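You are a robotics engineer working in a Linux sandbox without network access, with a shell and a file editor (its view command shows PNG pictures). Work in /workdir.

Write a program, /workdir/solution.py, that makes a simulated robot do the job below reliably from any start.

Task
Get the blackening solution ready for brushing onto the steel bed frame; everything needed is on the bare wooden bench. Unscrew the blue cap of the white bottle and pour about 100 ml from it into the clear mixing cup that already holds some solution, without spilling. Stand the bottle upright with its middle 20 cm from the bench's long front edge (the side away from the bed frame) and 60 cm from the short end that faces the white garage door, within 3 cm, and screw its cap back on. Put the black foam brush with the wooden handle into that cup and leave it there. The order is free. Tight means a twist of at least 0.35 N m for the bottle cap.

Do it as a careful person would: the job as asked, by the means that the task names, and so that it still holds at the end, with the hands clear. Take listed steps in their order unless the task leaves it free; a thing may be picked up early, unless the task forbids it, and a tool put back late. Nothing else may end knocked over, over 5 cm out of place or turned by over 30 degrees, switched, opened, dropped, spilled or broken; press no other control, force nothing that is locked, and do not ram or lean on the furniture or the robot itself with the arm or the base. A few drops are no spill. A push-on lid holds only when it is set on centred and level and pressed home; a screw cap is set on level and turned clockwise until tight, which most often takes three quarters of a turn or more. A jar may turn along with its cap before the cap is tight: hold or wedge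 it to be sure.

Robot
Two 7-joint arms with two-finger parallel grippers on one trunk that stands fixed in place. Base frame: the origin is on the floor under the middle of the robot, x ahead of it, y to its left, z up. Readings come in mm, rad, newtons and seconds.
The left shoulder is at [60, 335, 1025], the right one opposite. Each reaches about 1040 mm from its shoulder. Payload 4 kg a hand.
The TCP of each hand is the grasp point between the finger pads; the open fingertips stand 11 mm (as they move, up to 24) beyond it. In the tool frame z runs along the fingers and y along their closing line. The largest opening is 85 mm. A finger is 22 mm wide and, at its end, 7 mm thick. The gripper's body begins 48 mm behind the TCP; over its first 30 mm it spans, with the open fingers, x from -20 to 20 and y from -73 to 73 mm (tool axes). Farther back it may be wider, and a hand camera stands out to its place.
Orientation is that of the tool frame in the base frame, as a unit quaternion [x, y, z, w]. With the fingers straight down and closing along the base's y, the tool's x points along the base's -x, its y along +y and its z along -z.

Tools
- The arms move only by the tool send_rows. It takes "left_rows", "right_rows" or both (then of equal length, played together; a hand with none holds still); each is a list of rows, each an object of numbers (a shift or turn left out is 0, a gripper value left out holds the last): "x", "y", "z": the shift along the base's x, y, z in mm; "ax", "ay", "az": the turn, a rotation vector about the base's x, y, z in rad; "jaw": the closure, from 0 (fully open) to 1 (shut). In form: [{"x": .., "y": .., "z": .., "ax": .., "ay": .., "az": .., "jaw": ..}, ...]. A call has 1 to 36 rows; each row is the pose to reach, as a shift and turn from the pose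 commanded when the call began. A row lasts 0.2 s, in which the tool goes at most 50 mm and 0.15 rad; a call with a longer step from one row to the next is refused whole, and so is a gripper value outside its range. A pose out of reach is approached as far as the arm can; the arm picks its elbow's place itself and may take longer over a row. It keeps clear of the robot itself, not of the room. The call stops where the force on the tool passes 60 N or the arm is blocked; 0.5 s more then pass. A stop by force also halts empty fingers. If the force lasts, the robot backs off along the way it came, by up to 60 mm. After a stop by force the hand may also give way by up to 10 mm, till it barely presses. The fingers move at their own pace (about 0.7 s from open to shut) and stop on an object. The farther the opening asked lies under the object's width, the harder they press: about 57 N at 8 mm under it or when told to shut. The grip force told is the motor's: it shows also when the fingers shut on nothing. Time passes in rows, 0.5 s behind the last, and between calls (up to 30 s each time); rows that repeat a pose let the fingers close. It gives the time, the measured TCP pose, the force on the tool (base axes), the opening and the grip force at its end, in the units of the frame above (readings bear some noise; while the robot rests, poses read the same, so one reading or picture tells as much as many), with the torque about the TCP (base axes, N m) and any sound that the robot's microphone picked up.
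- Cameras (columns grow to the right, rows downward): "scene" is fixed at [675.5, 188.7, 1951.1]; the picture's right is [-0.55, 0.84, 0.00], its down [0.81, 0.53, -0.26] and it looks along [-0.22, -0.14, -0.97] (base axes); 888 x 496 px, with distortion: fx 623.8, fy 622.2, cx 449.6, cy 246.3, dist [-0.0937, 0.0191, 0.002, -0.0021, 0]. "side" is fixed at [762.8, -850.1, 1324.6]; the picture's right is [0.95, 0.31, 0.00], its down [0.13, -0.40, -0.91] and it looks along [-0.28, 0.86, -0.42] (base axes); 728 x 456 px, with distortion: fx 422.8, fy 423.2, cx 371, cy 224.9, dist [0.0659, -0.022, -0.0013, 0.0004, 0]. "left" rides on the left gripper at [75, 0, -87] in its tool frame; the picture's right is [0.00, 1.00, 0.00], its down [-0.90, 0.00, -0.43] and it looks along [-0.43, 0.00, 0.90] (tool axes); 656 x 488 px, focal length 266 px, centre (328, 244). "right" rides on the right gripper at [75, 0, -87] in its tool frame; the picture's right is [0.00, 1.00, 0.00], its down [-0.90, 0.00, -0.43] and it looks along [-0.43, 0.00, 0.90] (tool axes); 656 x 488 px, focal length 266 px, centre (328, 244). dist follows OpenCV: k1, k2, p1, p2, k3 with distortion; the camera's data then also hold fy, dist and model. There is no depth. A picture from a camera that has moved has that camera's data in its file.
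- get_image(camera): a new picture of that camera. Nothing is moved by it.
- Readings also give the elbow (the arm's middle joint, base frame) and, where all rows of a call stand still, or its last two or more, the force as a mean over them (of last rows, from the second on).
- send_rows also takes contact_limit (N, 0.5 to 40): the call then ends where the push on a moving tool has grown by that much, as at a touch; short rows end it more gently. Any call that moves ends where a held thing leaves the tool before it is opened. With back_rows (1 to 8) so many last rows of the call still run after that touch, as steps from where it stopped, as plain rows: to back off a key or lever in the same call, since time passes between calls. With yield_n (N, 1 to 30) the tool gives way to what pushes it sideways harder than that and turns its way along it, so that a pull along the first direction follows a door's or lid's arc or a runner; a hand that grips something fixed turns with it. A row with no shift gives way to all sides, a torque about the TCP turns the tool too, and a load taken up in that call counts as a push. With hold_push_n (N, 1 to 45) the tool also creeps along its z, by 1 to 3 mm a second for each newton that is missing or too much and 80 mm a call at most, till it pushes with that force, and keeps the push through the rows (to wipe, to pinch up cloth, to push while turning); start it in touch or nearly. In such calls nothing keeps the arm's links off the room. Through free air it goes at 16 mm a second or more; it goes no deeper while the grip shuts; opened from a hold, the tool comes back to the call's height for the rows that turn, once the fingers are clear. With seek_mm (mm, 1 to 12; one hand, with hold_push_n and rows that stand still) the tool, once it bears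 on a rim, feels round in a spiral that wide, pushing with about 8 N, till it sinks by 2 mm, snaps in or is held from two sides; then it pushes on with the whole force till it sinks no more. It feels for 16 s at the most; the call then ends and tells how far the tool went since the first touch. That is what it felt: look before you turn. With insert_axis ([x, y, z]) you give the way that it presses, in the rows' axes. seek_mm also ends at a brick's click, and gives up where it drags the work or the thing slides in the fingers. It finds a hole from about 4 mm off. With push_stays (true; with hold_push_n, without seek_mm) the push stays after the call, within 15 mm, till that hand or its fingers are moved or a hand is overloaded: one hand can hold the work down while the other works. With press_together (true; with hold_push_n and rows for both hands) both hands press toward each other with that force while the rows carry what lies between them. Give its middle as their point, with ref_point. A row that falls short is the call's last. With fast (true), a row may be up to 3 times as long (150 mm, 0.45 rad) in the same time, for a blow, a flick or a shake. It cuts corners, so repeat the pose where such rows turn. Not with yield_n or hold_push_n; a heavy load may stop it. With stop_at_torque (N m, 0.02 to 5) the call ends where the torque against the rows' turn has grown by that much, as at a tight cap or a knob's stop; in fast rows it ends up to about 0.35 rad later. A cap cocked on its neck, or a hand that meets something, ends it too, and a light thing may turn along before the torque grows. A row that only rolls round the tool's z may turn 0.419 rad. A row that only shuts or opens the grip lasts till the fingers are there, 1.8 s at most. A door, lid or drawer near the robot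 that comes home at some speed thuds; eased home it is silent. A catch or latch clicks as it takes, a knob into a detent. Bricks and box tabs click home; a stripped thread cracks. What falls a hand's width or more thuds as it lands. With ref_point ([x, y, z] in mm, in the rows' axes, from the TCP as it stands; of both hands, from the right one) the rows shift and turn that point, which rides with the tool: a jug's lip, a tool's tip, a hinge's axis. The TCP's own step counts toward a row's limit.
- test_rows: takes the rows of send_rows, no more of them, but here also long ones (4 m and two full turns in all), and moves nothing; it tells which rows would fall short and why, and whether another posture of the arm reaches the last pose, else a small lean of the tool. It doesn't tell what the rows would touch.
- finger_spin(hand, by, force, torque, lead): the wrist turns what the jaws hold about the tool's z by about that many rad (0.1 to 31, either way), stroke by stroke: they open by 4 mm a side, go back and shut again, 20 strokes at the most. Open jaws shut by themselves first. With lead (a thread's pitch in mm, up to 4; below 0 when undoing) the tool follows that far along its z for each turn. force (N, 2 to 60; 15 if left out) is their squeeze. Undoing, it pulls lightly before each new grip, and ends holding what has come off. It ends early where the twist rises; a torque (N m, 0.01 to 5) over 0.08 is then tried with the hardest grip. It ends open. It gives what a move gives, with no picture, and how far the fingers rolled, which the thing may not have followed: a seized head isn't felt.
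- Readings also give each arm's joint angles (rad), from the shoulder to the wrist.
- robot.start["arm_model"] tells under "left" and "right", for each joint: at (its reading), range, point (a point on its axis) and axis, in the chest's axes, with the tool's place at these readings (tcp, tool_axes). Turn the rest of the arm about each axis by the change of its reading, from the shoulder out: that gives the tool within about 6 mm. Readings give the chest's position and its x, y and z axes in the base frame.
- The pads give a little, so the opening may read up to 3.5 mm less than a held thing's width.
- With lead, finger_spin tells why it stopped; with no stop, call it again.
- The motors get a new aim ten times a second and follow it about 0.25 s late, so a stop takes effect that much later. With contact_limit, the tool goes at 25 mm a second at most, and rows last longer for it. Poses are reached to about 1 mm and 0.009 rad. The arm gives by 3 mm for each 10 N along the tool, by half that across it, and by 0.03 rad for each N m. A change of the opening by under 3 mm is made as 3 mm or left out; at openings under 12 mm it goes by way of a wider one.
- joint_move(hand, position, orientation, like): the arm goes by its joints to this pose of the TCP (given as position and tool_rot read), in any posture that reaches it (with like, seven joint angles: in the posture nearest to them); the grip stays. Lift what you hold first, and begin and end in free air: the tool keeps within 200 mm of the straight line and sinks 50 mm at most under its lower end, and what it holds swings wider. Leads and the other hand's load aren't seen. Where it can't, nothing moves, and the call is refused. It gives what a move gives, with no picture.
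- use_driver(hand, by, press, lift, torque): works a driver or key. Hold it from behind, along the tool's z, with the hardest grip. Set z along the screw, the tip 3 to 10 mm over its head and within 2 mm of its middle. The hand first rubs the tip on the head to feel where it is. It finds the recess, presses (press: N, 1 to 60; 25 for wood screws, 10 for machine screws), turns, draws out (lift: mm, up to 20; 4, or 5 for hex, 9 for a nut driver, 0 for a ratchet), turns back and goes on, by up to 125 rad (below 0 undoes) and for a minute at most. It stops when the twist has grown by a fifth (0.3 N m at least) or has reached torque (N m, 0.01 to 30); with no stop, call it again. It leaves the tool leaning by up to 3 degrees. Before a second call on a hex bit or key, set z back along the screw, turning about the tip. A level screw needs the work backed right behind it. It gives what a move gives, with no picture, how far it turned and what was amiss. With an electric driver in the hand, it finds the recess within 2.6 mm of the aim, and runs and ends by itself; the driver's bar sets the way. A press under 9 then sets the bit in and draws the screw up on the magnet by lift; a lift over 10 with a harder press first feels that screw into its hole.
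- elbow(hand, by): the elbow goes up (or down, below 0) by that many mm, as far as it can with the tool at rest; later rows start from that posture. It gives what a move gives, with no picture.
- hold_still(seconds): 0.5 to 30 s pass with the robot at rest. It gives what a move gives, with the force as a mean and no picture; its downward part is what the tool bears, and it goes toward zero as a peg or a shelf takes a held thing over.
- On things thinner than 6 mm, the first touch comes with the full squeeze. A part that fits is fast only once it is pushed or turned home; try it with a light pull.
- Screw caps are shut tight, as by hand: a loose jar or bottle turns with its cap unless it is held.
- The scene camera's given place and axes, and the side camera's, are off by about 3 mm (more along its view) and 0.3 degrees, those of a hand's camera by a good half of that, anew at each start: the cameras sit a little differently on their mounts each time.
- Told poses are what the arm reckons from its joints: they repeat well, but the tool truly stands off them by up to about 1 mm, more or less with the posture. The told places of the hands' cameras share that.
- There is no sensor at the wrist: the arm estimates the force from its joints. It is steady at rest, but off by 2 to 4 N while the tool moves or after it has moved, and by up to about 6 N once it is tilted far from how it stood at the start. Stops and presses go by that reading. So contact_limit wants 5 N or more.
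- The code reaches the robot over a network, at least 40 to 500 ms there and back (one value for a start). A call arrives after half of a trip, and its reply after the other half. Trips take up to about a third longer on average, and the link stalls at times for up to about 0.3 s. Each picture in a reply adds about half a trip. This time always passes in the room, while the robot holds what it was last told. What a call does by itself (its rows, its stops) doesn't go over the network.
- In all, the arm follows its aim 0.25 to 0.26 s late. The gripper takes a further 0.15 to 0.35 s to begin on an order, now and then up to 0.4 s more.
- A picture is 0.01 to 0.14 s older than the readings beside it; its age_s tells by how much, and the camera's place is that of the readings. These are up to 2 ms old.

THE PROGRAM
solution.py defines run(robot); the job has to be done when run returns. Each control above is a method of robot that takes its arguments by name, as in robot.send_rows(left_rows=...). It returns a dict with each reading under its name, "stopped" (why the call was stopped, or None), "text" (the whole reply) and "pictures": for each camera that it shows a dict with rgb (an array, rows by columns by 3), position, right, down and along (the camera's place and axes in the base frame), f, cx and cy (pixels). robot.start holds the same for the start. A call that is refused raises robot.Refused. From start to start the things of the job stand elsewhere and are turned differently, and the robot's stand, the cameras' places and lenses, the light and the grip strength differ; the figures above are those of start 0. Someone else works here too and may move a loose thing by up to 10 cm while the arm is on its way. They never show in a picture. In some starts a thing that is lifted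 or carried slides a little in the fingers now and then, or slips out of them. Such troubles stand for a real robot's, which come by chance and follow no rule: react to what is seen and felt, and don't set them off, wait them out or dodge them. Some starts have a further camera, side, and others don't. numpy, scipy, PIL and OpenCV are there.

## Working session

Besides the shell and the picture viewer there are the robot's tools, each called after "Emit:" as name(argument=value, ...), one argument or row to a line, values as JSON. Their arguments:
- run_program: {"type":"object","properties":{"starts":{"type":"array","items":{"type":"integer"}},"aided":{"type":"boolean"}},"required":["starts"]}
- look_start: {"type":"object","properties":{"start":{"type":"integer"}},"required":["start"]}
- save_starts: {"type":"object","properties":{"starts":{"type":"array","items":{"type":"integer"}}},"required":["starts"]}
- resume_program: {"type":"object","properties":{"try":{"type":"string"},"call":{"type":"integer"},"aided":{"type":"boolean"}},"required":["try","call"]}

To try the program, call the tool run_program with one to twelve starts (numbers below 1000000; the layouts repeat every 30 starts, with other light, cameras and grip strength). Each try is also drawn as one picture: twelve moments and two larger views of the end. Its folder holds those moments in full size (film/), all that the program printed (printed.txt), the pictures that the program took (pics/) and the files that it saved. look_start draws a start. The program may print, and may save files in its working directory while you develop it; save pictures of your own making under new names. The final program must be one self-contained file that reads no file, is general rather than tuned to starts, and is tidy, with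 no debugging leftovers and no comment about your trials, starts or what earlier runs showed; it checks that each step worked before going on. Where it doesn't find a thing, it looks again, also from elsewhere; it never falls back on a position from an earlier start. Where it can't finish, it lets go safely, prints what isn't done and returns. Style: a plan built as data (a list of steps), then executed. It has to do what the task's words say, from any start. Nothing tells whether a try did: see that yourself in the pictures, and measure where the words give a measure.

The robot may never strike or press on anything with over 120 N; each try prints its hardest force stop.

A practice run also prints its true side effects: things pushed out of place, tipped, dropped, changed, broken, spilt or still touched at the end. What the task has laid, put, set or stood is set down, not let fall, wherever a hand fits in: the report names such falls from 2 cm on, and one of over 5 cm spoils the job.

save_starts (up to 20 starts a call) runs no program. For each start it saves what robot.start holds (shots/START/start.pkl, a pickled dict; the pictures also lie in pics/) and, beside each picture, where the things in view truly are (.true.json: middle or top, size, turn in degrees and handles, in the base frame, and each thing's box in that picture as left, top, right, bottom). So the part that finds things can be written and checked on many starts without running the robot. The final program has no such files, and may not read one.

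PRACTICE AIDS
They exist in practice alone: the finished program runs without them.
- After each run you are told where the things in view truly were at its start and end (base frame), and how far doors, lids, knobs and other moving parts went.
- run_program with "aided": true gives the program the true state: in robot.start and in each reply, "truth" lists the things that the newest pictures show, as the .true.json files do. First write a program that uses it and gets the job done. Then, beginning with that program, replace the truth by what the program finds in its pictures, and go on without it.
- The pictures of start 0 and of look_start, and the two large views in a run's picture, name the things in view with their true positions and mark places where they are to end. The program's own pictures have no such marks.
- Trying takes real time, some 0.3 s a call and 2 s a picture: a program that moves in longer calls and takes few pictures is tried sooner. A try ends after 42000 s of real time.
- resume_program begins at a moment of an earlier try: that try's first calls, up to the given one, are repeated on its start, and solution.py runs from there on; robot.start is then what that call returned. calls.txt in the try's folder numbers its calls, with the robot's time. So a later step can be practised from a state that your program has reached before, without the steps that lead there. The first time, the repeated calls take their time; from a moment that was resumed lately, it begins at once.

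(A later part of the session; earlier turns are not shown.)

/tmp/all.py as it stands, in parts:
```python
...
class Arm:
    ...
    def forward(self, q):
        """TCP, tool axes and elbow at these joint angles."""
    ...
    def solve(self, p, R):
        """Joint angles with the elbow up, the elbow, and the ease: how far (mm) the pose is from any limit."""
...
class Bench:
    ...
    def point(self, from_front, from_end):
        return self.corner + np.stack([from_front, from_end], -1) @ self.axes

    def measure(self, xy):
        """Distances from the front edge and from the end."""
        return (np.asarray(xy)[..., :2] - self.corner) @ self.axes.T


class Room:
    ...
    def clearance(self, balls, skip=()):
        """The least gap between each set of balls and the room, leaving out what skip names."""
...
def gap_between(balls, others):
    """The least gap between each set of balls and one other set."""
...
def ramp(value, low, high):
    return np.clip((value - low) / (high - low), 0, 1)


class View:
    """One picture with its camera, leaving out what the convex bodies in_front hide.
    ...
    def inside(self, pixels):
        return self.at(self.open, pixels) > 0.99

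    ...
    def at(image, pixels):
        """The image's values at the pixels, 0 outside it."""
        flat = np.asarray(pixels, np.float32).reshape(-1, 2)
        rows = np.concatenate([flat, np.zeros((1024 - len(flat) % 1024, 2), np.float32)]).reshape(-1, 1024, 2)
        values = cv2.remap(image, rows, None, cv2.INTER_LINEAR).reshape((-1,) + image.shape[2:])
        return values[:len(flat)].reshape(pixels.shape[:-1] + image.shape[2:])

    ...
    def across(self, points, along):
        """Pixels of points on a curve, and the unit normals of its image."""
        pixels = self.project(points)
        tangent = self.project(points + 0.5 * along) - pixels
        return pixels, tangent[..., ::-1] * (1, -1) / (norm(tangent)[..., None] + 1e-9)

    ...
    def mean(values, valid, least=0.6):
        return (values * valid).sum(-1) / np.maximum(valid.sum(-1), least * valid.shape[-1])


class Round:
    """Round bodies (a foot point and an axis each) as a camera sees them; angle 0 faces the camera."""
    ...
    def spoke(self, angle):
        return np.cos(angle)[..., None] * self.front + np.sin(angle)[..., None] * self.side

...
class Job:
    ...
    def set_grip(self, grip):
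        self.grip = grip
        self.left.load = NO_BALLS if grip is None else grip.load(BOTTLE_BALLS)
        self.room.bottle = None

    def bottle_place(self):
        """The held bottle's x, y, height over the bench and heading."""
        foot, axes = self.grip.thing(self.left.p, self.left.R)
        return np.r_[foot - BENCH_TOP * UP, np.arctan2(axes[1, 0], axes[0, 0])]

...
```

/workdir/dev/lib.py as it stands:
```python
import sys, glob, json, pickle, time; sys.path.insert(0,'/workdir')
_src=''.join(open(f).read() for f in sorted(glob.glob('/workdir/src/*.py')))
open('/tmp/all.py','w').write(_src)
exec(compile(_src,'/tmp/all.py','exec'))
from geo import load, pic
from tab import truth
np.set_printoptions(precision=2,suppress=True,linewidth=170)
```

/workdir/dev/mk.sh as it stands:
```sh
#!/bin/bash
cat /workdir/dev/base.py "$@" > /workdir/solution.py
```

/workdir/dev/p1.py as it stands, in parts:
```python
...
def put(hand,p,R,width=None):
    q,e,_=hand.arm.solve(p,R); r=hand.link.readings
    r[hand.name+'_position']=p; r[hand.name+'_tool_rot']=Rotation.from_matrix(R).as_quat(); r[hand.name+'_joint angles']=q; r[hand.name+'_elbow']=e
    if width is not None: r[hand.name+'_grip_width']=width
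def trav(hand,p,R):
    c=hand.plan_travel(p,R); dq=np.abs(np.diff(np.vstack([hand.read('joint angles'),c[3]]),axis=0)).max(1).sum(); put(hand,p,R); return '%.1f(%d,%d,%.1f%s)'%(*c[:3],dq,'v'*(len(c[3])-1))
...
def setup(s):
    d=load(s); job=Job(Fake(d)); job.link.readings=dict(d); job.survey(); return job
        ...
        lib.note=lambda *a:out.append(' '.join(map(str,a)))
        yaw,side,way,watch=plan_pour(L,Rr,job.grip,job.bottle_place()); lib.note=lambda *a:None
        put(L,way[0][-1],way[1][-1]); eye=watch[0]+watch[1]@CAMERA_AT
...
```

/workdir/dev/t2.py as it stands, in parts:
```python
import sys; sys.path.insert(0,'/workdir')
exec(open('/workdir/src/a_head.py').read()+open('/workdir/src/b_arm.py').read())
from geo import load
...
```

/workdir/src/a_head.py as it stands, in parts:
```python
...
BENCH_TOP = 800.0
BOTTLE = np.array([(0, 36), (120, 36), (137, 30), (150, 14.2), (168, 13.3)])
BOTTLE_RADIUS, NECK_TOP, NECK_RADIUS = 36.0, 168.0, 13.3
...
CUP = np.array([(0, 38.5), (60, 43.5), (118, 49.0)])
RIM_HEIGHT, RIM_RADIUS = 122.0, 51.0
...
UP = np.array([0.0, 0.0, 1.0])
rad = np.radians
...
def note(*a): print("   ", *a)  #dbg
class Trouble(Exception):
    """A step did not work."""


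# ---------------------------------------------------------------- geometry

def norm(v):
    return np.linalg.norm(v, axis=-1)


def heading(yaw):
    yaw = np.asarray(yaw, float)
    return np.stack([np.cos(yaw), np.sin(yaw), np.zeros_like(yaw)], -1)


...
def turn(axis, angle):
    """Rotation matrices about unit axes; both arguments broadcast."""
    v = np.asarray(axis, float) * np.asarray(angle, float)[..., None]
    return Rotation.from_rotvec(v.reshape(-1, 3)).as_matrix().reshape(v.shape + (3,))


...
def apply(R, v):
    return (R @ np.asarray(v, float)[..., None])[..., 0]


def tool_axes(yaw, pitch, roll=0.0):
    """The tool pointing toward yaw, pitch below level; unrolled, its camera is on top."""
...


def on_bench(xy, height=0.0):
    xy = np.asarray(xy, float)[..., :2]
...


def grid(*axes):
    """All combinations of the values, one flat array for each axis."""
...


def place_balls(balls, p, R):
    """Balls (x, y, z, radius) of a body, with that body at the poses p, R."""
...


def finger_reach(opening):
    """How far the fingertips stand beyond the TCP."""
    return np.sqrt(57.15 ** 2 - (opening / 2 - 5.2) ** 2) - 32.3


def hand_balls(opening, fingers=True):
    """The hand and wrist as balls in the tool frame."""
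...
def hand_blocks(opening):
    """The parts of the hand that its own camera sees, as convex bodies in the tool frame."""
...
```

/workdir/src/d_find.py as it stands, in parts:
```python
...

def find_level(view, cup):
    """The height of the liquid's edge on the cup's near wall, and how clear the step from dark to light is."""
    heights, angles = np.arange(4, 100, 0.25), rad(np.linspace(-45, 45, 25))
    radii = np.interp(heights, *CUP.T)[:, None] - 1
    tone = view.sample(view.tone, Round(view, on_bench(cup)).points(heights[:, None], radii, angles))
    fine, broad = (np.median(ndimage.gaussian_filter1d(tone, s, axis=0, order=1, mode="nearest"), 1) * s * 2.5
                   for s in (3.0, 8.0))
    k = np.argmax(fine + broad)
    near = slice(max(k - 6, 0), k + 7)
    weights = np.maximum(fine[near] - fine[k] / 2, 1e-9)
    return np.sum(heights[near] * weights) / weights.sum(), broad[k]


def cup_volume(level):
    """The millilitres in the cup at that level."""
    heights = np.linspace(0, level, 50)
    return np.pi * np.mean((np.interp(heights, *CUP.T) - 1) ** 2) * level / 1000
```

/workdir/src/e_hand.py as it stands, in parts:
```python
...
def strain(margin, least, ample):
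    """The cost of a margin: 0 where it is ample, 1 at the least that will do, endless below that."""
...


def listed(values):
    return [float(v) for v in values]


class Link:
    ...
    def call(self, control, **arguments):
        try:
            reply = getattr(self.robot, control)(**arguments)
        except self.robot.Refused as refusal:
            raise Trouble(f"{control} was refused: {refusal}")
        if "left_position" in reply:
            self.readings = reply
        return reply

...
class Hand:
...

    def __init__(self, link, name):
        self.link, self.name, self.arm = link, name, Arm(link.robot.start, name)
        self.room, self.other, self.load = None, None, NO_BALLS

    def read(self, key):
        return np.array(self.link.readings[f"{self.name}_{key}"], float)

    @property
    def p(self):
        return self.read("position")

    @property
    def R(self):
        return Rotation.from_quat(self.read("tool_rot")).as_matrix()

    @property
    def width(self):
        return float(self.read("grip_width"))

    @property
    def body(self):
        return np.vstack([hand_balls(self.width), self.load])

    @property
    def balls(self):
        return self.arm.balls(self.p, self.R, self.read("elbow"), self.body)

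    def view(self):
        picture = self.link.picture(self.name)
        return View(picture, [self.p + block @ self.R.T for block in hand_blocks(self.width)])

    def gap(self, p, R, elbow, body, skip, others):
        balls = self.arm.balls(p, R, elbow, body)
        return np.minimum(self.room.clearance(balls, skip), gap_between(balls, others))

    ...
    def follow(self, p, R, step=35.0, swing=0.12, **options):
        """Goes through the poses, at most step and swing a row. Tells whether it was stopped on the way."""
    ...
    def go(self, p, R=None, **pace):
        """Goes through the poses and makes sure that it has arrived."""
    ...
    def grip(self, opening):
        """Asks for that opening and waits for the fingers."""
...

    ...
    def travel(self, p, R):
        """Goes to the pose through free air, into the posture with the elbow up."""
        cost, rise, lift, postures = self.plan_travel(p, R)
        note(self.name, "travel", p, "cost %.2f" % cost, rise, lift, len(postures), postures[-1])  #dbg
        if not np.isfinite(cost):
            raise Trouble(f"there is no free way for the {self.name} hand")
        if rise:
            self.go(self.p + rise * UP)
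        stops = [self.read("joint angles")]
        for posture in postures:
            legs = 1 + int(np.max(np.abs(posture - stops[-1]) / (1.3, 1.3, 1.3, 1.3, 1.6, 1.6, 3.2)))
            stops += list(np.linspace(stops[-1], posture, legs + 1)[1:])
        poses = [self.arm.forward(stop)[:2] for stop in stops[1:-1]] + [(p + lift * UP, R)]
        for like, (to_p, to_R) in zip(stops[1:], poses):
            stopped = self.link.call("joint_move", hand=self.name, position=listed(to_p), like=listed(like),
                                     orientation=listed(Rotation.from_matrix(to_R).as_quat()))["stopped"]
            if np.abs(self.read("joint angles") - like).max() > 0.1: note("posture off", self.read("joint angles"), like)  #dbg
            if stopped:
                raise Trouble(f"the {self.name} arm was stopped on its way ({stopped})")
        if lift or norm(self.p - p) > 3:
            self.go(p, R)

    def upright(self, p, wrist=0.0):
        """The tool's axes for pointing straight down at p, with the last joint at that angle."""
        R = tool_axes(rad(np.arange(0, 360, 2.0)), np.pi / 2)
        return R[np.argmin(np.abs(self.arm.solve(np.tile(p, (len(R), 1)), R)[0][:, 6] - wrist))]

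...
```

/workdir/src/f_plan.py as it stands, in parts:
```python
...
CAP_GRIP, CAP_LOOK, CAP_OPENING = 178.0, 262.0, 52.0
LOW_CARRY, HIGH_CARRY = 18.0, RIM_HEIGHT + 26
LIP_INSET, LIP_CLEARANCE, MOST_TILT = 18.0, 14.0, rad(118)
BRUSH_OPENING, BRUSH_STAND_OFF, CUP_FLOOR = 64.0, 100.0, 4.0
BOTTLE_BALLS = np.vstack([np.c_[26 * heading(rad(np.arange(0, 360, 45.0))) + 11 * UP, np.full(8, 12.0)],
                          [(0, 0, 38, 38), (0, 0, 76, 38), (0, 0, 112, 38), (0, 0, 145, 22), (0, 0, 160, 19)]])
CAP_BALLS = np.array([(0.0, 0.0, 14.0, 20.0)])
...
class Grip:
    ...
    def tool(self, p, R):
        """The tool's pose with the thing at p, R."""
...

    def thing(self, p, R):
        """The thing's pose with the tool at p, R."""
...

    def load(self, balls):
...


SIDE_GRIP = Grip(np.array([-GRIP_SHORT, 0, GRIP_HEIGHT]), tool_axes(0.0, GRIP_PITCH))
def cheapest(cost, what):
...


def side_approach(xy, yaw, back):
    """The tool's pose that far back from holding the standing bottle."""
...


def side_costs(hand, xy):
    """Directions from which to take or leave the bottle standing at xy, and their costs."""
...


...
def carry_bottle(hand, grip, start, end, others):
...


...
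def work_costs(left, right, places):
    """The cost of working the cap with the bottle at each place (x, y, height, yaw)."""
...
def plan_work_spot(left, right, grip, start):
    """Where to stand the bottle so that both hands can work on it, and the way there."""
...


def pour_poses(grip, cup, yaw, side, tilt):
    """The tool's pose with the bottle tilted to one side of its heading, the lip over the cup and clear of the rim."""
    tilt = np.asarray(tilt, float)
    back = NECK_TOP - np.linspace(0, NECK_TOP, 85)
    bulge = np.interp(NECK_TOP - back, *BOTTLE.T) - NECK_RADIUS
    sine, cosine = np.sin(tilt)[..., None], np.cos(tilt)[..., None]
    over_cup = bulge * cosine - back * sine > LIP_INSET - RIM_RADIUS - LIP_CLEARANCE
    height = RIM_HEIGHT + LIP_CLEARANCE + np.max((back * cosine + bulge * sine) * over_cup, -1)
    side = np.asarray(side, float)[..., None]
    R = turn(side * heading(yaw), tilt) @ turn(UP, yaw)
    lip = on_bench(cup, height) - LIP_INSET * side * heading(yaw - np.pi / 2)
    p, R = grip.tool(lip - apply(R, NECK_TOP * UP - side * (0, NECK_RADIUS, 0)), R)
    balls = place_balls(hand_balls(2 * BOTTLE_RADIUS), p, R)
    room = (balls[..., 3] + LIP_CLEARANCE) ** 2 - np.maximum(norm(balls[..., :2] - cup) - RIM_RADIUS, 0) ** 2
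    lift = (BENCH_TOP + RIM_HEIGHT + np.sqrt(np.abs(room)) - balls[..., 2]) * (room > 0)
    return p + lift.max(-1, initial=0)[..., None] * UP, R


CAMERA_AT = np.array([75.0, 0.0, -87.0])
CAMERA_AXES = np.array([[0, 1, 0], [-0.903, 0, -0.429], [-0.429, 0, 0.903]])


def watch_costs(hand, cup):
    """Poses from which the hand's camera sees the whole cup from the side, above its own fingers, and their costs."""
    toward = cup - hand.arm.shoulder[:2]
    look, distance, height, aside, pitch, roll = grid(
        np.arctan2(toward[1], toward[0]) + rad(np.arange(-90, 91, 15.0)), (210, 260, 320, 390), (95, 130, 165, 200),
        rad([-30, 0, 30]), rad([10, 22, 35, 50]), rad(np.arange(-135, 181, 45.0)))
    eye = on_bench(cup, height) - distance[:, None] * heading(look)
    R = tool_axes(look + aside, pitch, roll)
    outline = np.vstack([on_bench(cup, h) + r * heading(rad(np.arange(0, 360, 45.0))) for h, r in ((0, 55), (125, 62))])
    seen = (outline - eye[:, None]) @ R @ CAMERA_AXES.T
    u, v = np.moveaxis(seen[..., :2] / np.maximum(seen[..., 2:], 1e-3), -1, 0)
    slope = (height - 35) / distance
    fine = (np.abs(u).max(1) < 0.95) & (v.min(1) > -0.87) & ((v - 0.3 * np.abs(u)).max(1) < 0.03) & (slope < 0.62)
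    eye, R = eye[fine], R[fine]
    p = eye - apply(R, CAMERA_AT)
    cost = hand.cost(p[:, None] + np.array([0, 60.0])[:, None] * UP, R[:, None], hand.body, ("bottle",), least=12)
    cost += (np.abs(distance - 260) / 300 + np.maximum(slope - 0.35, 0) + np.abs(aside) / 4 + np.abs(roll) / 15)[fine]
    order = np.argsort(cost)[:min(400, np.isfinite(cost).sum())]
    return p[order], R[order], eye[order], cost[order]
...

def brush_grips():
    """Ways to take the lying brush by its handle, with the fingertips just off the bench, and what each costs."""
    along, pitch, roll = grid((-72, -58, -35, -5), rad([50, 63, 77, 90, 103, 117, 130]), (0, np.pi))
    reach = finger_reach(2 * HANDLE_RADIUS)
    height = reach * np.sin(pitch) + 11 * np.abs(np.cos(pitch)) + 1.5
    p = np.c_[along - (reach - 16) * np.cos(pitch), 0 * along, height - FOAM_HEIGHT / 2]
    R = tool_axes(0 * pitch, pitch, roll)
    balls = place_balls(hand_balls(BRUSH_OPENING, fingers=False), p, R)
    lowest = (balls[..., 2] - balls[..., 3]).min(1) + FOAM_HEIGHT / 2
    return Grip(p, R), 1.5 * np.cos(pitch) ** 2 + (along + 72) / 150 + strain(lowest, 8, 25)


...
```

View /workdir/pics/z.png

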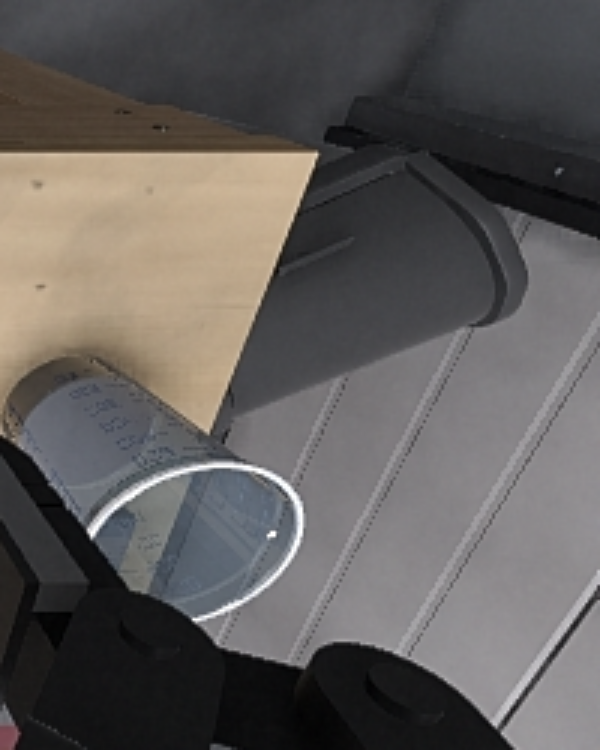

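```bash
cd /workdir
python3 - <<'E'
import re
def sub(path, old, new, count=1):
    s=open(path).read(); assert s.count(old)>=1, (path, old[:60]); open(path,'w').write(s.replace(old,new,count))
def cut(path, a, b, new):
    s=open(path).read(); i=s.index(a); j=s.index(b,i) if b else len(s); open(path,'w').write(s[:i]+new+s[j:])

# ---- head
sub('src/a_head.py','''class Trouble(Exception):
    """A step did not work."""
''','''class Trouble(Exception):
    """A step did not work."""


class Refusal(Trouble):
    """The robot has not taken a call."""
''')
sub('src/a_head.py','''def finger_reach(''','''def rings(outline, foot, axes=np.eye(3)):
    """Points round a body with this outline."""
    circle = heading(rad(np.arange(0, 360, 22.5)))
    return foot + np.vstack([height * UP + radius * circle for height, radius in outline]) @ axes.T


def finger_reach(''')

# ---- level
cut('src/d_find.py','def find_level(','def cup_volume(','''def find_level(view, cup):
    """The height at which the liquid meets the cup's far wall, seen over the rim, and how clear (0 to 1) that is."""
    heights, angles = np.arange(8, 95, 0.25), rad(np.arange(100, 261, 2.5))
    wall = Round(view, on_bench(cup))
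    points = wall.points(heights[:, None], np.interp(heights, *CUP.T)[:, None] - 1, angles)
    pixels, normal = view.across(points, wall.spoke(angles + np.pi / 2))
    share = (BENCH_TOP + RIM_HEIGHT - points[..., 2:]) / (view.origin[2] - points[..., 2:])
    seen = view.inside(pixels) & (norm((points + share * (view.origin - points))[..., :2] - cup) < RIM_RADIUS - 7)
    slopes = view.at(view.slopes, pixels)
    strength = norm(slopes[..., :2] * normal[..., :1] + slopes[..., 2:] * normal[..., 1:])
    profile = view.mean(strength / (strength + 0.15), seen, 0.2)
    k = np.argmax(profile)
    near = slice(max(k - 16, 0), k + 17)
    weights = np.maximum(profile[near] - 0.7 * profile[k], 1e-9)
    return np.sum(heights[near] * weights) / weights.sum(), profile[k] - np.median(profile)


''')
open('src/d_find.py','a').write('''

def retained(tilt):
    """The millilitres that the bottle can hold at that tilt."""
    heights = np.arange(1.5, NECK_TOP, 1.0)
    radii = np.interp(heights, *BOTTLE.T) - 1
    chord = np.clip(((NECK_TOP - heights) / np.tan(tilt) - (NECK_RADIUS - 1)) / radii, -1, 1)
    return np.sum(radii ** 2 * (np.pi - np.arccos(chord) + chord * np.sqrt(1 - chord ** 2))) / 1000


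def tilt_for(millilitres):
    """The tilt at which the bottle holds just so much."""
    tilts = rad(np.arange(112, 39, -1.0))
    return np.interp(millilitres, [retained(tilt) for tilt in tilts], tilts)
''')

# ---- hand
sub('src/e_hand.py','raise Trouble(f"{control} was refused: {refusal}")','raise Refusal(f"{control} was refused: {refusal}")')
cut('src/e_hand.py','    def view(self):','    def gap(','''    def view(self, *in_front):
        picture = self.link.picture(self.name)
        return View(picture, [self.p + block @ self.R.T for block in hand_blocks(self.width)] + list(in_front))

''')
cut('src/e_hand.py','        for like, (to_p, to_R) in zip(stops[1:], poses):','    def upright(','''        for posture, pose in zip(stops[1:], poses):
            self.swing(posture, *pose)
        if lift or norm(self.p - p) > 3:
            self.go(p, R)

    def swing(self, posture, p, R):
        """Goes by the joints to the posture or, where the robot won't, by rows along the same way."""
        try:
            stopped = self.link.call("joint_move", hand=self.name, position=listed(p), like=listed(posture),
                                     orientation=listed(Rotation.from_matrix(R).as_quat()))["stopped"]
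        except Refusal:
            note("joint_move refused", self.read("joint angles"), posture)  #dbg
            stopped = self.follow(*self.arm.forward(np.linspace(self.read("joint angles"), posture, 12)[1:])[:2])
        if np.abs(self.read("joint angles") - posture).max() > 0.15: note("posture off", self.read("joint angles"), posture)  #dbg
        if stopped or norm(self.p - p) > 25:
            note("swing stopped", stopped, self.p, p)  #dbg
            raise Trouble(f"the {self.name} arm was stopped on its way ({stopped or 'out of reach'})")

''')
cut('src/e_hand.py','    @property\n    def rest(self):',None,'''    @property
    def rest(self):
        """A place out of the other arm's way: over the bench with a load, else out of the scene camera's way too."""
        rest = self.arm.shoulder + (305, np.sign(self.arm.shoulder[1]) * 215, 130)
        if len(self.load):
            return on_bench(self.room.bench.point(110.0, self.room.bench.measure(rest)[1] - 90), 150)
        return rest

    def park(self):
        if norm(self.p - self.rest) > 20:
            wrist = np.clip(self.read("joint angles")[6], -2.4, 2.4)
            self.travel(self.rest, self.upright(self.rest, wrist))
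''')

# ---- plan
sub('src/f_plan.py','LIP_INSET, LIP_CLEARANCE, MOST_TILT = 18.0, 14.0, rad(118)','LIP_BEYOND, LIP_CLEARANCE, DRY_TILT, MOST_TILT = 2.0, 11.0, rad(56), rad(108)')
cut('src/f_plan.py','def pour_poses(','def brush_grips(','''def pour_poses(grip, cup, yaw, side, tilt):
    """The tool's pose with the bottle tilted to one side of its heading, clear of the rim.

    Upright, the bottle is beside the cup; as it tilts, its lip comes over the cup's middle.
    """
    tilt = np.asarray(tilt, float)
    back = NECK_TOP - np.linspace(0, NECK_TOP, 85)
    bulge = np.interp(NECK_TOP - back, *BOTTLE.T) - NECK_RADIUS
    sine, cosine = np.sin(tilt)[..., None], np.cos(tilt)[..., None]
    over_cup = bulge * cosine - back * sine > -LIP_BEYOND - RIM_RADIUS - LIP_CLEARANCE
    height = RIM_HEIGHT + LIP_CLEARANCE + 15 * ramp(tilt, rad(40), 0)
    height = height + np.max((back * cosine + bulge * sine) * over_cup, -1)
    side = np.asarray(side, float)[..., None]
    R = turn(side * heading(yaw), tilt) @ turn(UP, yaw)
    beyond = LIP_BEYOND - 60 * ramp(tilt, rad(45), 0)[..., None]
    lip = on_bench(cup, height) + beyond * side * heading(yaw - np.pi / 2)
    p, R = grip.tool(lip - apply(R, NECK_TOP * UP - side * (0, NECK_RADIUS, 0)), R)
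    balls = place_balls(hand_balls(2 * BOTTLE_RADIUS), p, R)
    room = (balls[..., 3] + LIP_CLEARANCE) ** 2 - np.maximum(norm(balls[..., :2] - cup) - RIM_RADIUS, 0) ** 2
    lift = (BENCH_TOP + RIM_HEIGHT + np.sqrt(np.abs(room)) - balls[..., 2]) * (room > 0)
    return p + lift.max(-1, initial=0)[..., None] * UP, R


CAMERA_AT = np.array([75.0, 0.0, -87.0])
CAMERA_AXES = np.array([[0, 1, 0], [-0.903, 0, -0.429], [-0.429, 0, 0.903]])


def watch_costs(hand, cup):
    """Poses from which the hand's camera looks down into the cup, past its own fingers, and their costs."""
    toward = cup - hand.arm.shoulder[:2]
    look, distance, steep, down, aside, roll = grid(
        np.arctan2(toward[1], toward[0]) + rad(np.arange(-100, 101, 20.0)), (280, 330, 390), rad([55, 60, 66]),
        rad([0, 8, 16, 24]), rad([-32, -16, 0, 16, 32]), rad(np.arange(-135, 181, 45.0)))
    sight = tool_axes(look, steep, roll)
    eye = on_bench(cup, 35) + 40 * heading(look) - distance[:, None] * sight[..., 2]
    R = sight @ turn((0, 1, 0), down) @ turn((1, 0, 0), aside)
    p = eye - apply(R, CAMERA_AT)
    seen = (rings([(0, 42), (RIM_HEIGHT, RIM_RADIUS + 8)], on_bench(cup)) - eye[:, None]) @ R @ CAMERA_AXES.T
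    u, v = np.moveaxis(seen[..., :2] / np.maximum(seen[..., 2:], 1e-3), -1, 0)
    fine = (np.abs(u).max(1) < 1.0) & (v.min(1) > -0.85) & ((v - 0.3 * np.abs(u)).max(1) < 0.03)
    fine &= norm((p + 14 * R[..., 2])[:, :2] - cup) > RIM_RADIUS + 25
    p, R, eye = p[fine], R[fine], eye[fine]
    cost = hand.cost(p[:, None] + np.array([0, 50.0])[:, None] * UP, R[:, None], hand.body, ("bottle",), least=15)
    cost += ((distance - 280) / 300 + 2 * np.abs(steep - rad(61)) + np.abs(aside) / 5 + np.abs(roll) / 20)[fine]
    order = np.argsort(cost)[:min(900, np.isfinite(cost).sum())]
    return p[order], R[order], eye[order], cost[order]


def in_sight(eyes, cup, balls):
    """For each eye, the share of the liquid's far edge that the balls leave free."""
    away = np.arctan2(cup[1] - eyes[:, 1], cup[0] - eyes[:, 0])
    edge = on_bench(cup, 45) + 41 * heading(away[:, None] + rad(np.arange(-50, 51, 12.5)))
    ray = eyes[:, None] - edge
    ray /= norm(ray)[..., None]
    offsets = balls[:, :3] - edge[..., None, :]
    passing = norm(offsets) ** 2 - np.einsum("erbi,eri->erb", offsets, ray) ** 2
    return np.all(passing > balls[:, 3] ** 2, -1).mean(-1)


def plan_pour(left, right, grip, start, spurned):
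    """The heading and side for pouring, the way there, and the pose from which the right hand watches.

    Spurned are places from which watching has failed.
    """
    room, cup = left.room, left.room.cup
    yaws, sides = grid(rad(np.arange(-100, 101, 10.0)), (-1, 1))
    tilts = rad([0, 22, 45, 68, 88, np.degrees(MOST_TILT)])
    p, R = pour_poses(grip, cup, yaws[:, None], sides[:, None], tilts)
    loads = place_balls(grip.load(BOTTLE_BALLS), p, R)
    costs = (left.cost(p, R, hand_balls(left.width), ("bottle", "cup"))
             + strain(room.clearance(loads, ("bottle", "cup")).min(1), 12, 40)
             + np.abs(yaws - rad(-25)) / 6)
    watch_p, watch_R, eye, watch_cost = watch_costs(right, cup)
    for place in spurned:
        watch_cost += 2 * ramp(norm(eye - place), 130, 30)
    watcher = right.arm.balls(watch_p, watch_R, right.arm.solve(watch_p, watch_R)[1], right.body)
    best = (np.inf,)
    for k in np.argsort(costs)[:24]:
        if not len(watch_cost) or costs[k] + watch_cost.min() >= best[0]:
            break
        pourer = left.arm.balls(p[k], R[k], left.arm.solve(p[k], R[k])[1], left.body)
        watching = (watch_cost + strain(gap_between(watcher, pourer.reshape(-1, 4)), 20, 70)
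                    + strain(in_sight(eye, cup, pourer[3:5].reshape(-1, 4)), 0.3, 0.9))
        w = np.argmin(watching)
        if costs[k] + watching[w] < best[0]:
            foot = grip.thing(p[k, 0], R[k, 0])[0]
            cost, way_p, way_R = carry_bottle(left, grip, start, np.r_[foot - BENCH_TOP * UP, yaws[k]], right.balls)
            choice = (costs[k] + watching[w] + 0.5 * cost, yaws[k], sides[k], (way_p, way_R), (watch_p[w], watch_R[w]))
            if choice[0] < best[0]: info = (costs[k], watch_cost[w], watching[w], in_sight(eye[w:w + 1], cup, pourer[3:5].reshape(-1, 4))[0], *(eye[w] - on_bench(cup)), *watch_R[w][:, 2])  #dbg
            best = min(best, choice, key=lambda c: c[0])
    if not np.isfinite(best[0]):
        raise Trouble("there is no way to pour into the cup and watch it")
    note("pour plan cost %.2f yaw %d side %d" % (best[0], np.degrees(best[1]), best[2]), np.array(info))  #dbg
    return best[1:]


''')
sub('dev/p1.py','plan_pour(L,Rr,job.grip,job.bottle_place())','plan_pour(L,Rr,job.grip,job.bottle_place(),[])')
E
cat > dev/p4.py <<'E'
# offline pour planner test
from p1 import *
for s in map(int,sys.argv[1:]):
    t=time.time(); job=setup(s); L,Rr=job.hands; room=job.room; out=['%2d'%s]
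    try:
        park(Rr); yaws,costs=side_costs(L,room.bottle); k=cheapest(costs+np.abs(yaws-rad(-35))/8,'take'); yaw=yaws[k]
        put(L,*side_approach(room.bottle,yaw,0.),68.5); job.set_grip(SIDE_GRIP); place=job.bottle_place()
        if work_costs(L,Rr,place[None])[0]>=0.9:
            place,p,R=plan_work_spot(L,Rr,job.grip,place); put(L,p[-1],R[-1])
        over=on_bench(place,CAP_LOOK); Rr.load=CAP_BALLS; put(Rr,over,Rr.upright(over,2.6),33); out+=[park(Rr)]
        lib.note=lambda *a:out.append(' '.join(map(str,a)))
        t=time.time(); yaw,side,way,watch=plan_pour(L,Rr,job.grip,job.bottle_place(),[]); lib.note=lambda *a:None; out+=['t%.1f'%(time.time()-t)]
        put(L,way[0][-1],way[1][-1]); out+=[trav(Rr,*watch),park(Rr)]
    except Trouble as e: out+=['TROUBLE',str(e)]
    print(*out,flush=True)
E
cd dev; (python3 p4.py $(seq 0 14) > /tmp/o1 2>&1 &  python3 p4.py $(seq 15 29) > /tmp/o2 2>&1; wait); cat /tmp/o1 /tmp/o2 | sed 's/  */ /g' | cut -c1-200
```

```text
 0 0.5(0,50,0.8) pour plan cost 0.64 yaw -59 side -1 [ 0.18 0.29 0.29 1. 47.08 -111.03 264.36 -0. 0.71 -0.7 ] t0.4 0.8(180,110,1.0) 0.8(110,180,0.8)
 1 0.3(50,0,0.6) pour plan cost 0.62 yaw -20 side 1 [ 0.37 0.15 0.15 1. -31.09 -95.04 277.49 0.45 0.48 -0.76] t0.5 0.8(50,110,2.1) 0.6(50,0,1.1)
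 2 0.2(50,0,0.5) pour plan cost 0.25 yaw -50 side 1 [ 0.09 0.15 0.15 1. -49.56 -86.86 277.49 0.05 0.65 -0.76] t0.2 0.4(0,50,1.1) 0.3(50,0,0.9)
 3 0.2(50,0,0.4) pour plan cost 0.17 yaw -20 side 1 [ 0.01 0.15 0.15 1. -38.65 -92.23 277.49 0.48 0.44 -0.76] t0.2 0.8(0,50,2.1) 0.5(50,50,1.0)
 4 0.2(50,0,0.4) pour plan cost 0.17 yaw -29 side 1 [ 0.01 0.15 0.15 1. -40.49 -91.43 277.49 0.49 0.43 -0.76] t0.2 0.6(0,50,2.1) 0.5(50,50,1.0)
 5 0.2(50,0,0.4) pour plan cost 0.20 yaw -10 side 1 [ 0.04 0.15 0.15 1. -19.7 -98.04 277.49 0.39 0.53 -0.76] t0.3 0.4(0,50,1.4) 0.4(50,0,0.7)
 6 0.3(50,0,0.6) pour plan cost 0.26 yaw -29 side 1 [ 0.01 0.15 0.15 1. -61.61 -78.76 277.49 0.58 0.3 -0.76] t0.3 0.6(0,50,2.8) 0.5(50,0,1.2)
 7 0.3(50,0,0.7) pour plan cost 0.32 yaw 29 side 1 [ 0.17 0.15 0.15 1. 53.55 -84.45 277.49 -0.08 0.65 -0.76] t0.4 0.3(0,50,0.7) 0.3(50,0,0.7)
 8 0.2(50,0,0.4) pour plan cost 0.24 yaw -50 side 1 [ 0.07 0.15 0.15 1. -86.69 -49.85 277.49 0.65 0.06 -0.76] t0.3 0.6(0,50,3.3) 0.5(50,0,1.3)
 9 0.3(50,0,0.6) pour plan cost 0.20 yaw -40 side 1 [ 0.05 0.15 0.15 1. -28.74 -95.78 277.49 -0.09 0.65 -0.76] t0.2 0.3(0,50,0.9) 0.3(50,0,0.8)
10 0.3(50,0,0.6) pour plan cost 0.23 yaw -40 side 1 [ 0.04 0.15 0.15 1. -44.3 -89.65 277.49 0.02 0.65 -0.76] t0.3 0.4(0,50,1.4) 0.4(50,0,0.8)
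11 0.3(50,0,0.8) pour plan cost 0.41 yaw -10 side 1 [ 0.05 0.35 0.35 1. -69.9 -103.63 320.79 0.66 0.61 -0.44] t0.1 1.0(180,180,1.8) 0.9(180,180,1.5)
12 0.2(50,0,0.4) pour plan cost 0.30 yaw -20 side 1 [ 0.01 0.28 0.28 1. -41.68 -113.17 264.36 0.49 0.52 -0.7 ] t0.1 0.8(110,110,2.1) 0.7(50,0,1.0)
13 0.2(50,0,0.5) pour plan cost 0.25 yaw -50 side 1 [ 0.08 0.15 0.15 1. -50.32 -86.42 277.49 0.06 0.65 -0.76] t0.2 0.4(0,50,1.2) 0.3(50,0,0.9)
14 0.3(50,0,0.5) pour plan cost 0.25 yaw -50 side 1 [ 0.07 0.15 0.15 1. -40.41 -91.47 277.49 -0.01 0.65 -0.76] t0.3 0.4(0,50,1.3) 0.4(50,0,0.8)
15 0.2(50,0,0.4) pour plan cost 0.27 yaw -59 side 1 [ 0.1 0.15 0.15 1. -65.49 -75.58 277.49 0.18 0.63 -0.76] t0.3 0.5(0,50,1.9) 0.4(50,0,1.0)
16 0.3(50,0,0.6) pour plan cost 0.33 yaw -59 side 1 [ 0.1 0.15 0.15 1. -62.09 -78.39 277.49 0.15 0.64 -0.76] t0.3 0.5(0,50,1.6) 0.4(50,0,1.0)
17 0.2(50,0,0.5) pour plan cost 0.17 yaw -29 side 1 [ 0.01 0.15 0.15 1. -25.99 -96.56 277.49 -0.11 0.64 -0.76] t0.2 0.3(0,50,1.1) 0.3(50,0,0.7)
18 0.2(50,50,0.2) TROUBLE there is no way to pour into the cup and watch it
19 0.2(50,0,0.4) pour plan cost 0.23 yaw -50 side 1 [ 0.08 0.15 0.15 1. -58.85 -80.85 277.49 0.13 0.64 -0.76] t0.3 0.3(0,50,1.1) 0.3(50,0,1.0)
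20 0.3(50,0,0.7) pour plan cost 0.38 yaw -50 side 1 [ 0.07 0.15 0.15 1. -59.14 -80.64 277.49 0.13 0.64 -0.76] t0.4 0.5(0,50,1.8) 0.5(50,0,1.0)
21 0.3(50,0,0.6) pour plan cost 0.29 yaw -40 side 1 [ 0.05 0.15 0.15 1. -39.9 -91.7 277.49 -0.02 0.65 -0.76] t0.3 0.4(0,50,1.4) 0.4(50,0,0.8)
22 0.3(50,0,0.7) pour plan cost 0.17 yaw -29 side 1 [ 0.01 0.15 0.15 1. -41.11 -91.16 277.49 0.49 0.43 -0.76] t0.1 0.5(0,50,2.1) 0.4(50,0,1.0)
23 0.2(50,0,0.4) pour plan cost 0.17 yaw -29 side 1 [ 0.01 0.15 0.15 1. -28.61 -95.82 277.49 -0.09 0.65 -0.76] t0.2 0.3(0,50,1.1) 0.3(50,0,0.7)
24 0.3(50,0,0.6) pour plan cost 0.34 yaw -50 side 1 [ 0.07 0.15 0.15 1. -59.75 -80.18 277.49 0.13 0.64 -0.76] t0.3 0.5(0,50,1.8) 0.5(50,0,1.0)
25 0.3(50,0,0.6) pour plan cost 0.21 yaw -40 side 1 [ 0.04 0.15 0.15 1. -33.43 -94.25 277.49 -0.06 0.65 -0.76] t0.1 0.5(0,50,1.4) 0.4(50,0,0.8)
26 0.3(50,0,0.6) pour plan cost 0.18 yaw -29 side 1 [ 0.02 0.15 0.15 1. -22.11 -97.52 277.49 -0.14 0.64 -0.76] t0.1 0.4(0,50,1.1) 0.3(50,0,0.7)
27 0.2(50,0,0.4) pour plan cost 0.27 yaw -40 side 1 [ 0.04 0.15 0.15 1. -30.16 -95.34 277.49 -0.08 0.65 -0.76] t0.3 0.5(0,50,1.5) 0.4(50,0,0.9)
28 0.2(50,0,0.4) pour plan cost 0.17 yaw -29 side 1 [ 0.01 0.15 0.15 1. -57.26 -81.99 277.49 0.56 0.33 -0.76] t0.2 0.4(0,50,2.1) 0.4(50,0,1.0)
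29 0.2(50,0,0.5) pour plan cost 0.23 yaw -10 side 1 [ 0.04 0.15 0.19 1. -43.91 -89.85 277.49 0.51 0.41 -0.76] t0.4 0.5(0,50,2.1) 0.4(50,0,0.9)
```

```bash
cd /workdir/dev && cat > /tmp/d.py <<'E'
import sys; sys.path.insert(0,'/workdir/dev')
from p1 import *
job=setup(18); L,Rr=job.hands; room=job.room
print(room.bench.corner,room.cup,room.bottle,room.brush)
park(Rr); yaws,costs=side_costs(L,room.bottle); k=cheapest(costs+np.abs(yaws-rad(-35))/8,'take'); yaw=yaws[k]
put(L,*side_approach(room.bottle,yaw,0.),68.5); job.set_grip(SIDE_GRIP); place=job.bottle_place()
if work_costs(L,Rr,place[None])[0]>=0.9:
    place,p,R=plan_work_spot(L,Rr,job.grip,place); put(L,p[-1],R[-1])
print(place, Rr.rest)
over=on_bench(place,CAP_LOOK); Rr.load=CAP_BALLS; put(Rr,over,Rr.upright(over,2.6),33); print(park(Rr),Rr.p, gap_between(L.balls,Rr.balls))
E
python3 /tmp/d.py
```

```text
[503.72 551.65] [568.2   75.88] [693.07  68.52] [ 627.14 -188.65    0.52]
[ 598.37 -338.39   -0.     -1.13] [ 365.03 -544.91 1154.9 ]
0.2(50,50,0.2) [ 613.32 -455.01  950.  ] 62.001617
```

```bash
cd /workdir/dev && cat >> /tmp/d.py <<'E'
grip=job.grip; cup=room.cup
yaws, sides = grid(rad(np.arange(-100, 101, 10.0)), (-1, 1))
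tilts = rad([0, 22, 45, 68, 88, np.degrees(MOST_TILT)])
p, R = pour_poses(grip, cup, yaws[:, None], sides[:, None], tilts)
costs = L.cost(p, R, hand_balls(L.width), ("bottle", "cup")); print(costs)
k=np.argmin(costs); foot = grip.thing(p[k, 0], R[k, 0])[0]; print(foot, job.bottle_place())
print(carry_bottle(L, grip, job.bottle_place(), np.r_[foot - BENCH_TOP * UP, yaws[k]], Rr.balls)[0])
for h in (0,50,100,148):
    pp,RR=grip.tool(on_bench(place,h),turn(UP,place[3])); q,e,ease=L.arm.solve(pp,RR); print(h,q,ease,gap_between(L.arm.balls(pp,RR,e,L.body),Rr.balls))
E
python3 /tmp/d.py | tail -9
```

```text
0.2(50,50,0.2) [ 613.32 -455.01  950.  ] 62.001617
[0.54 0.   0.15 0.   0.01 0.   0.05 0.   0.36 0.   0.74 0.17 0.92 0.55 0.98 0.9  0.81 0.96 0.42 0.9  0.08 0.63 0.   0.24 0.   0.01 0.   0.04 0.   0.24 0.04 0.74 0.5
  inf  inf  inf  inf  inf  inf  inf  inf  inf]
[639.5   75.88 948.  ] [ 598.37 -338.39    0.     -1.13]
inf
0 [ 0.76  1.12  0.    1.38  0.53 -0.77 -0.31] 161.1222570118957 62.001617
50 [ 0.76  1.03  0.    1.4   0.58 -0.71 -0.37] 169.1572028169396 30.399689
100 [ 0.76  0.94  0.    1.4   0.64 -0.63 -0.46] 169.31375739225936 10.270309
148 [ 0.76  0.87  0.    1.38  0.73 -0.56 -0.56] 172.17422757575648 -0.85681534
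```

```bash
cd /workdir && cat > dev/ed.py <<'E'
def sub(path, old, new, count=1):
    path='/workdir/src/'+path; s=open(path).read(); assert s.count(old)>=1, (path, old[:60]); open(path,'w').write(s.replace(old,new,count))
def cut(path, a, b, new):
    path='/workdir/src/'+path; s=open(path).read(); i=s.index(a); j=s.index(b,i) if b else len(s); open(path,'w').write(s[:i]+new+s[j:])
E
python3 - <<'E'
import sys; sys.path.insert(0,'dev')
from ed import *
cut('e_hand.py','    @property\n    def rest(self):',None,'''    @property
    def rest(self):
        """A place out of the other arm's way: over the bench with a load, else out of the scene camera's way too."""
        rest = self.arm.shoulder + (305, np.sign(self.arm.shoulder[1]) * 215, 130)
        if not len(self.load):
            return rest
        from_front, from_end = grid((70.0, 120.0), np.arange(100, 1240, 45.0))
        p = on_bench(self.room.bench.point(from_front, from_end), 150)
        R = tool_axes(0 * from_front, np.pi / 2)
        apart = gap_between(self.arm.balls(p, R, self.arm.solve(p, R)[1], self.body), self.other.balls)
        return p[np.argmin(self.cost(p[:, None], R[:, None], self.body) + strain(apart, 20, 260) + norm(p - rest) / 800)]

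    def park(self):
        rest = self.rest
        if norm(self.p - rest) > 60:
            self.travel(rest, self.upright(rest, np.clip(self.read("joint angles")[6], -2.4, 2.4)))
''')
E
cd dev; python3 p4.py 18 0 11 | sed 's/  */ /g' | cut -c1-200
```

```text
18 0.3(50,0,0.6) pour plan cost 0.45 yaw -59 side 1 [ 0.1 0.15 0.15 1. -94.77 -31.91 277.49 0.65 -0.07 -0.76] t0.9 0.7(0,50,3.7) 0.4(50,0,1.4)
 0 0.5(0,0,1.0) pour plan cost 0.64 yaw -59 side -1 [ 0.18 0.29 0.29 1. 47.08 -111.03 264.36 -0. 0.71 -0.7 ] t0.4 1.1(180,110,1.0) 1.2(110,180,1.0)
11 0.4(50,0,0.9) pour plan cost 0.41 yaw -10 side 1 [ 0.05 0.35 0.35 1. -69.9 -103.63 320.79 0.66 0.61 -0.44] t0.1 1.0(180,180,1.8) 1.0(180,180,1.4)
```

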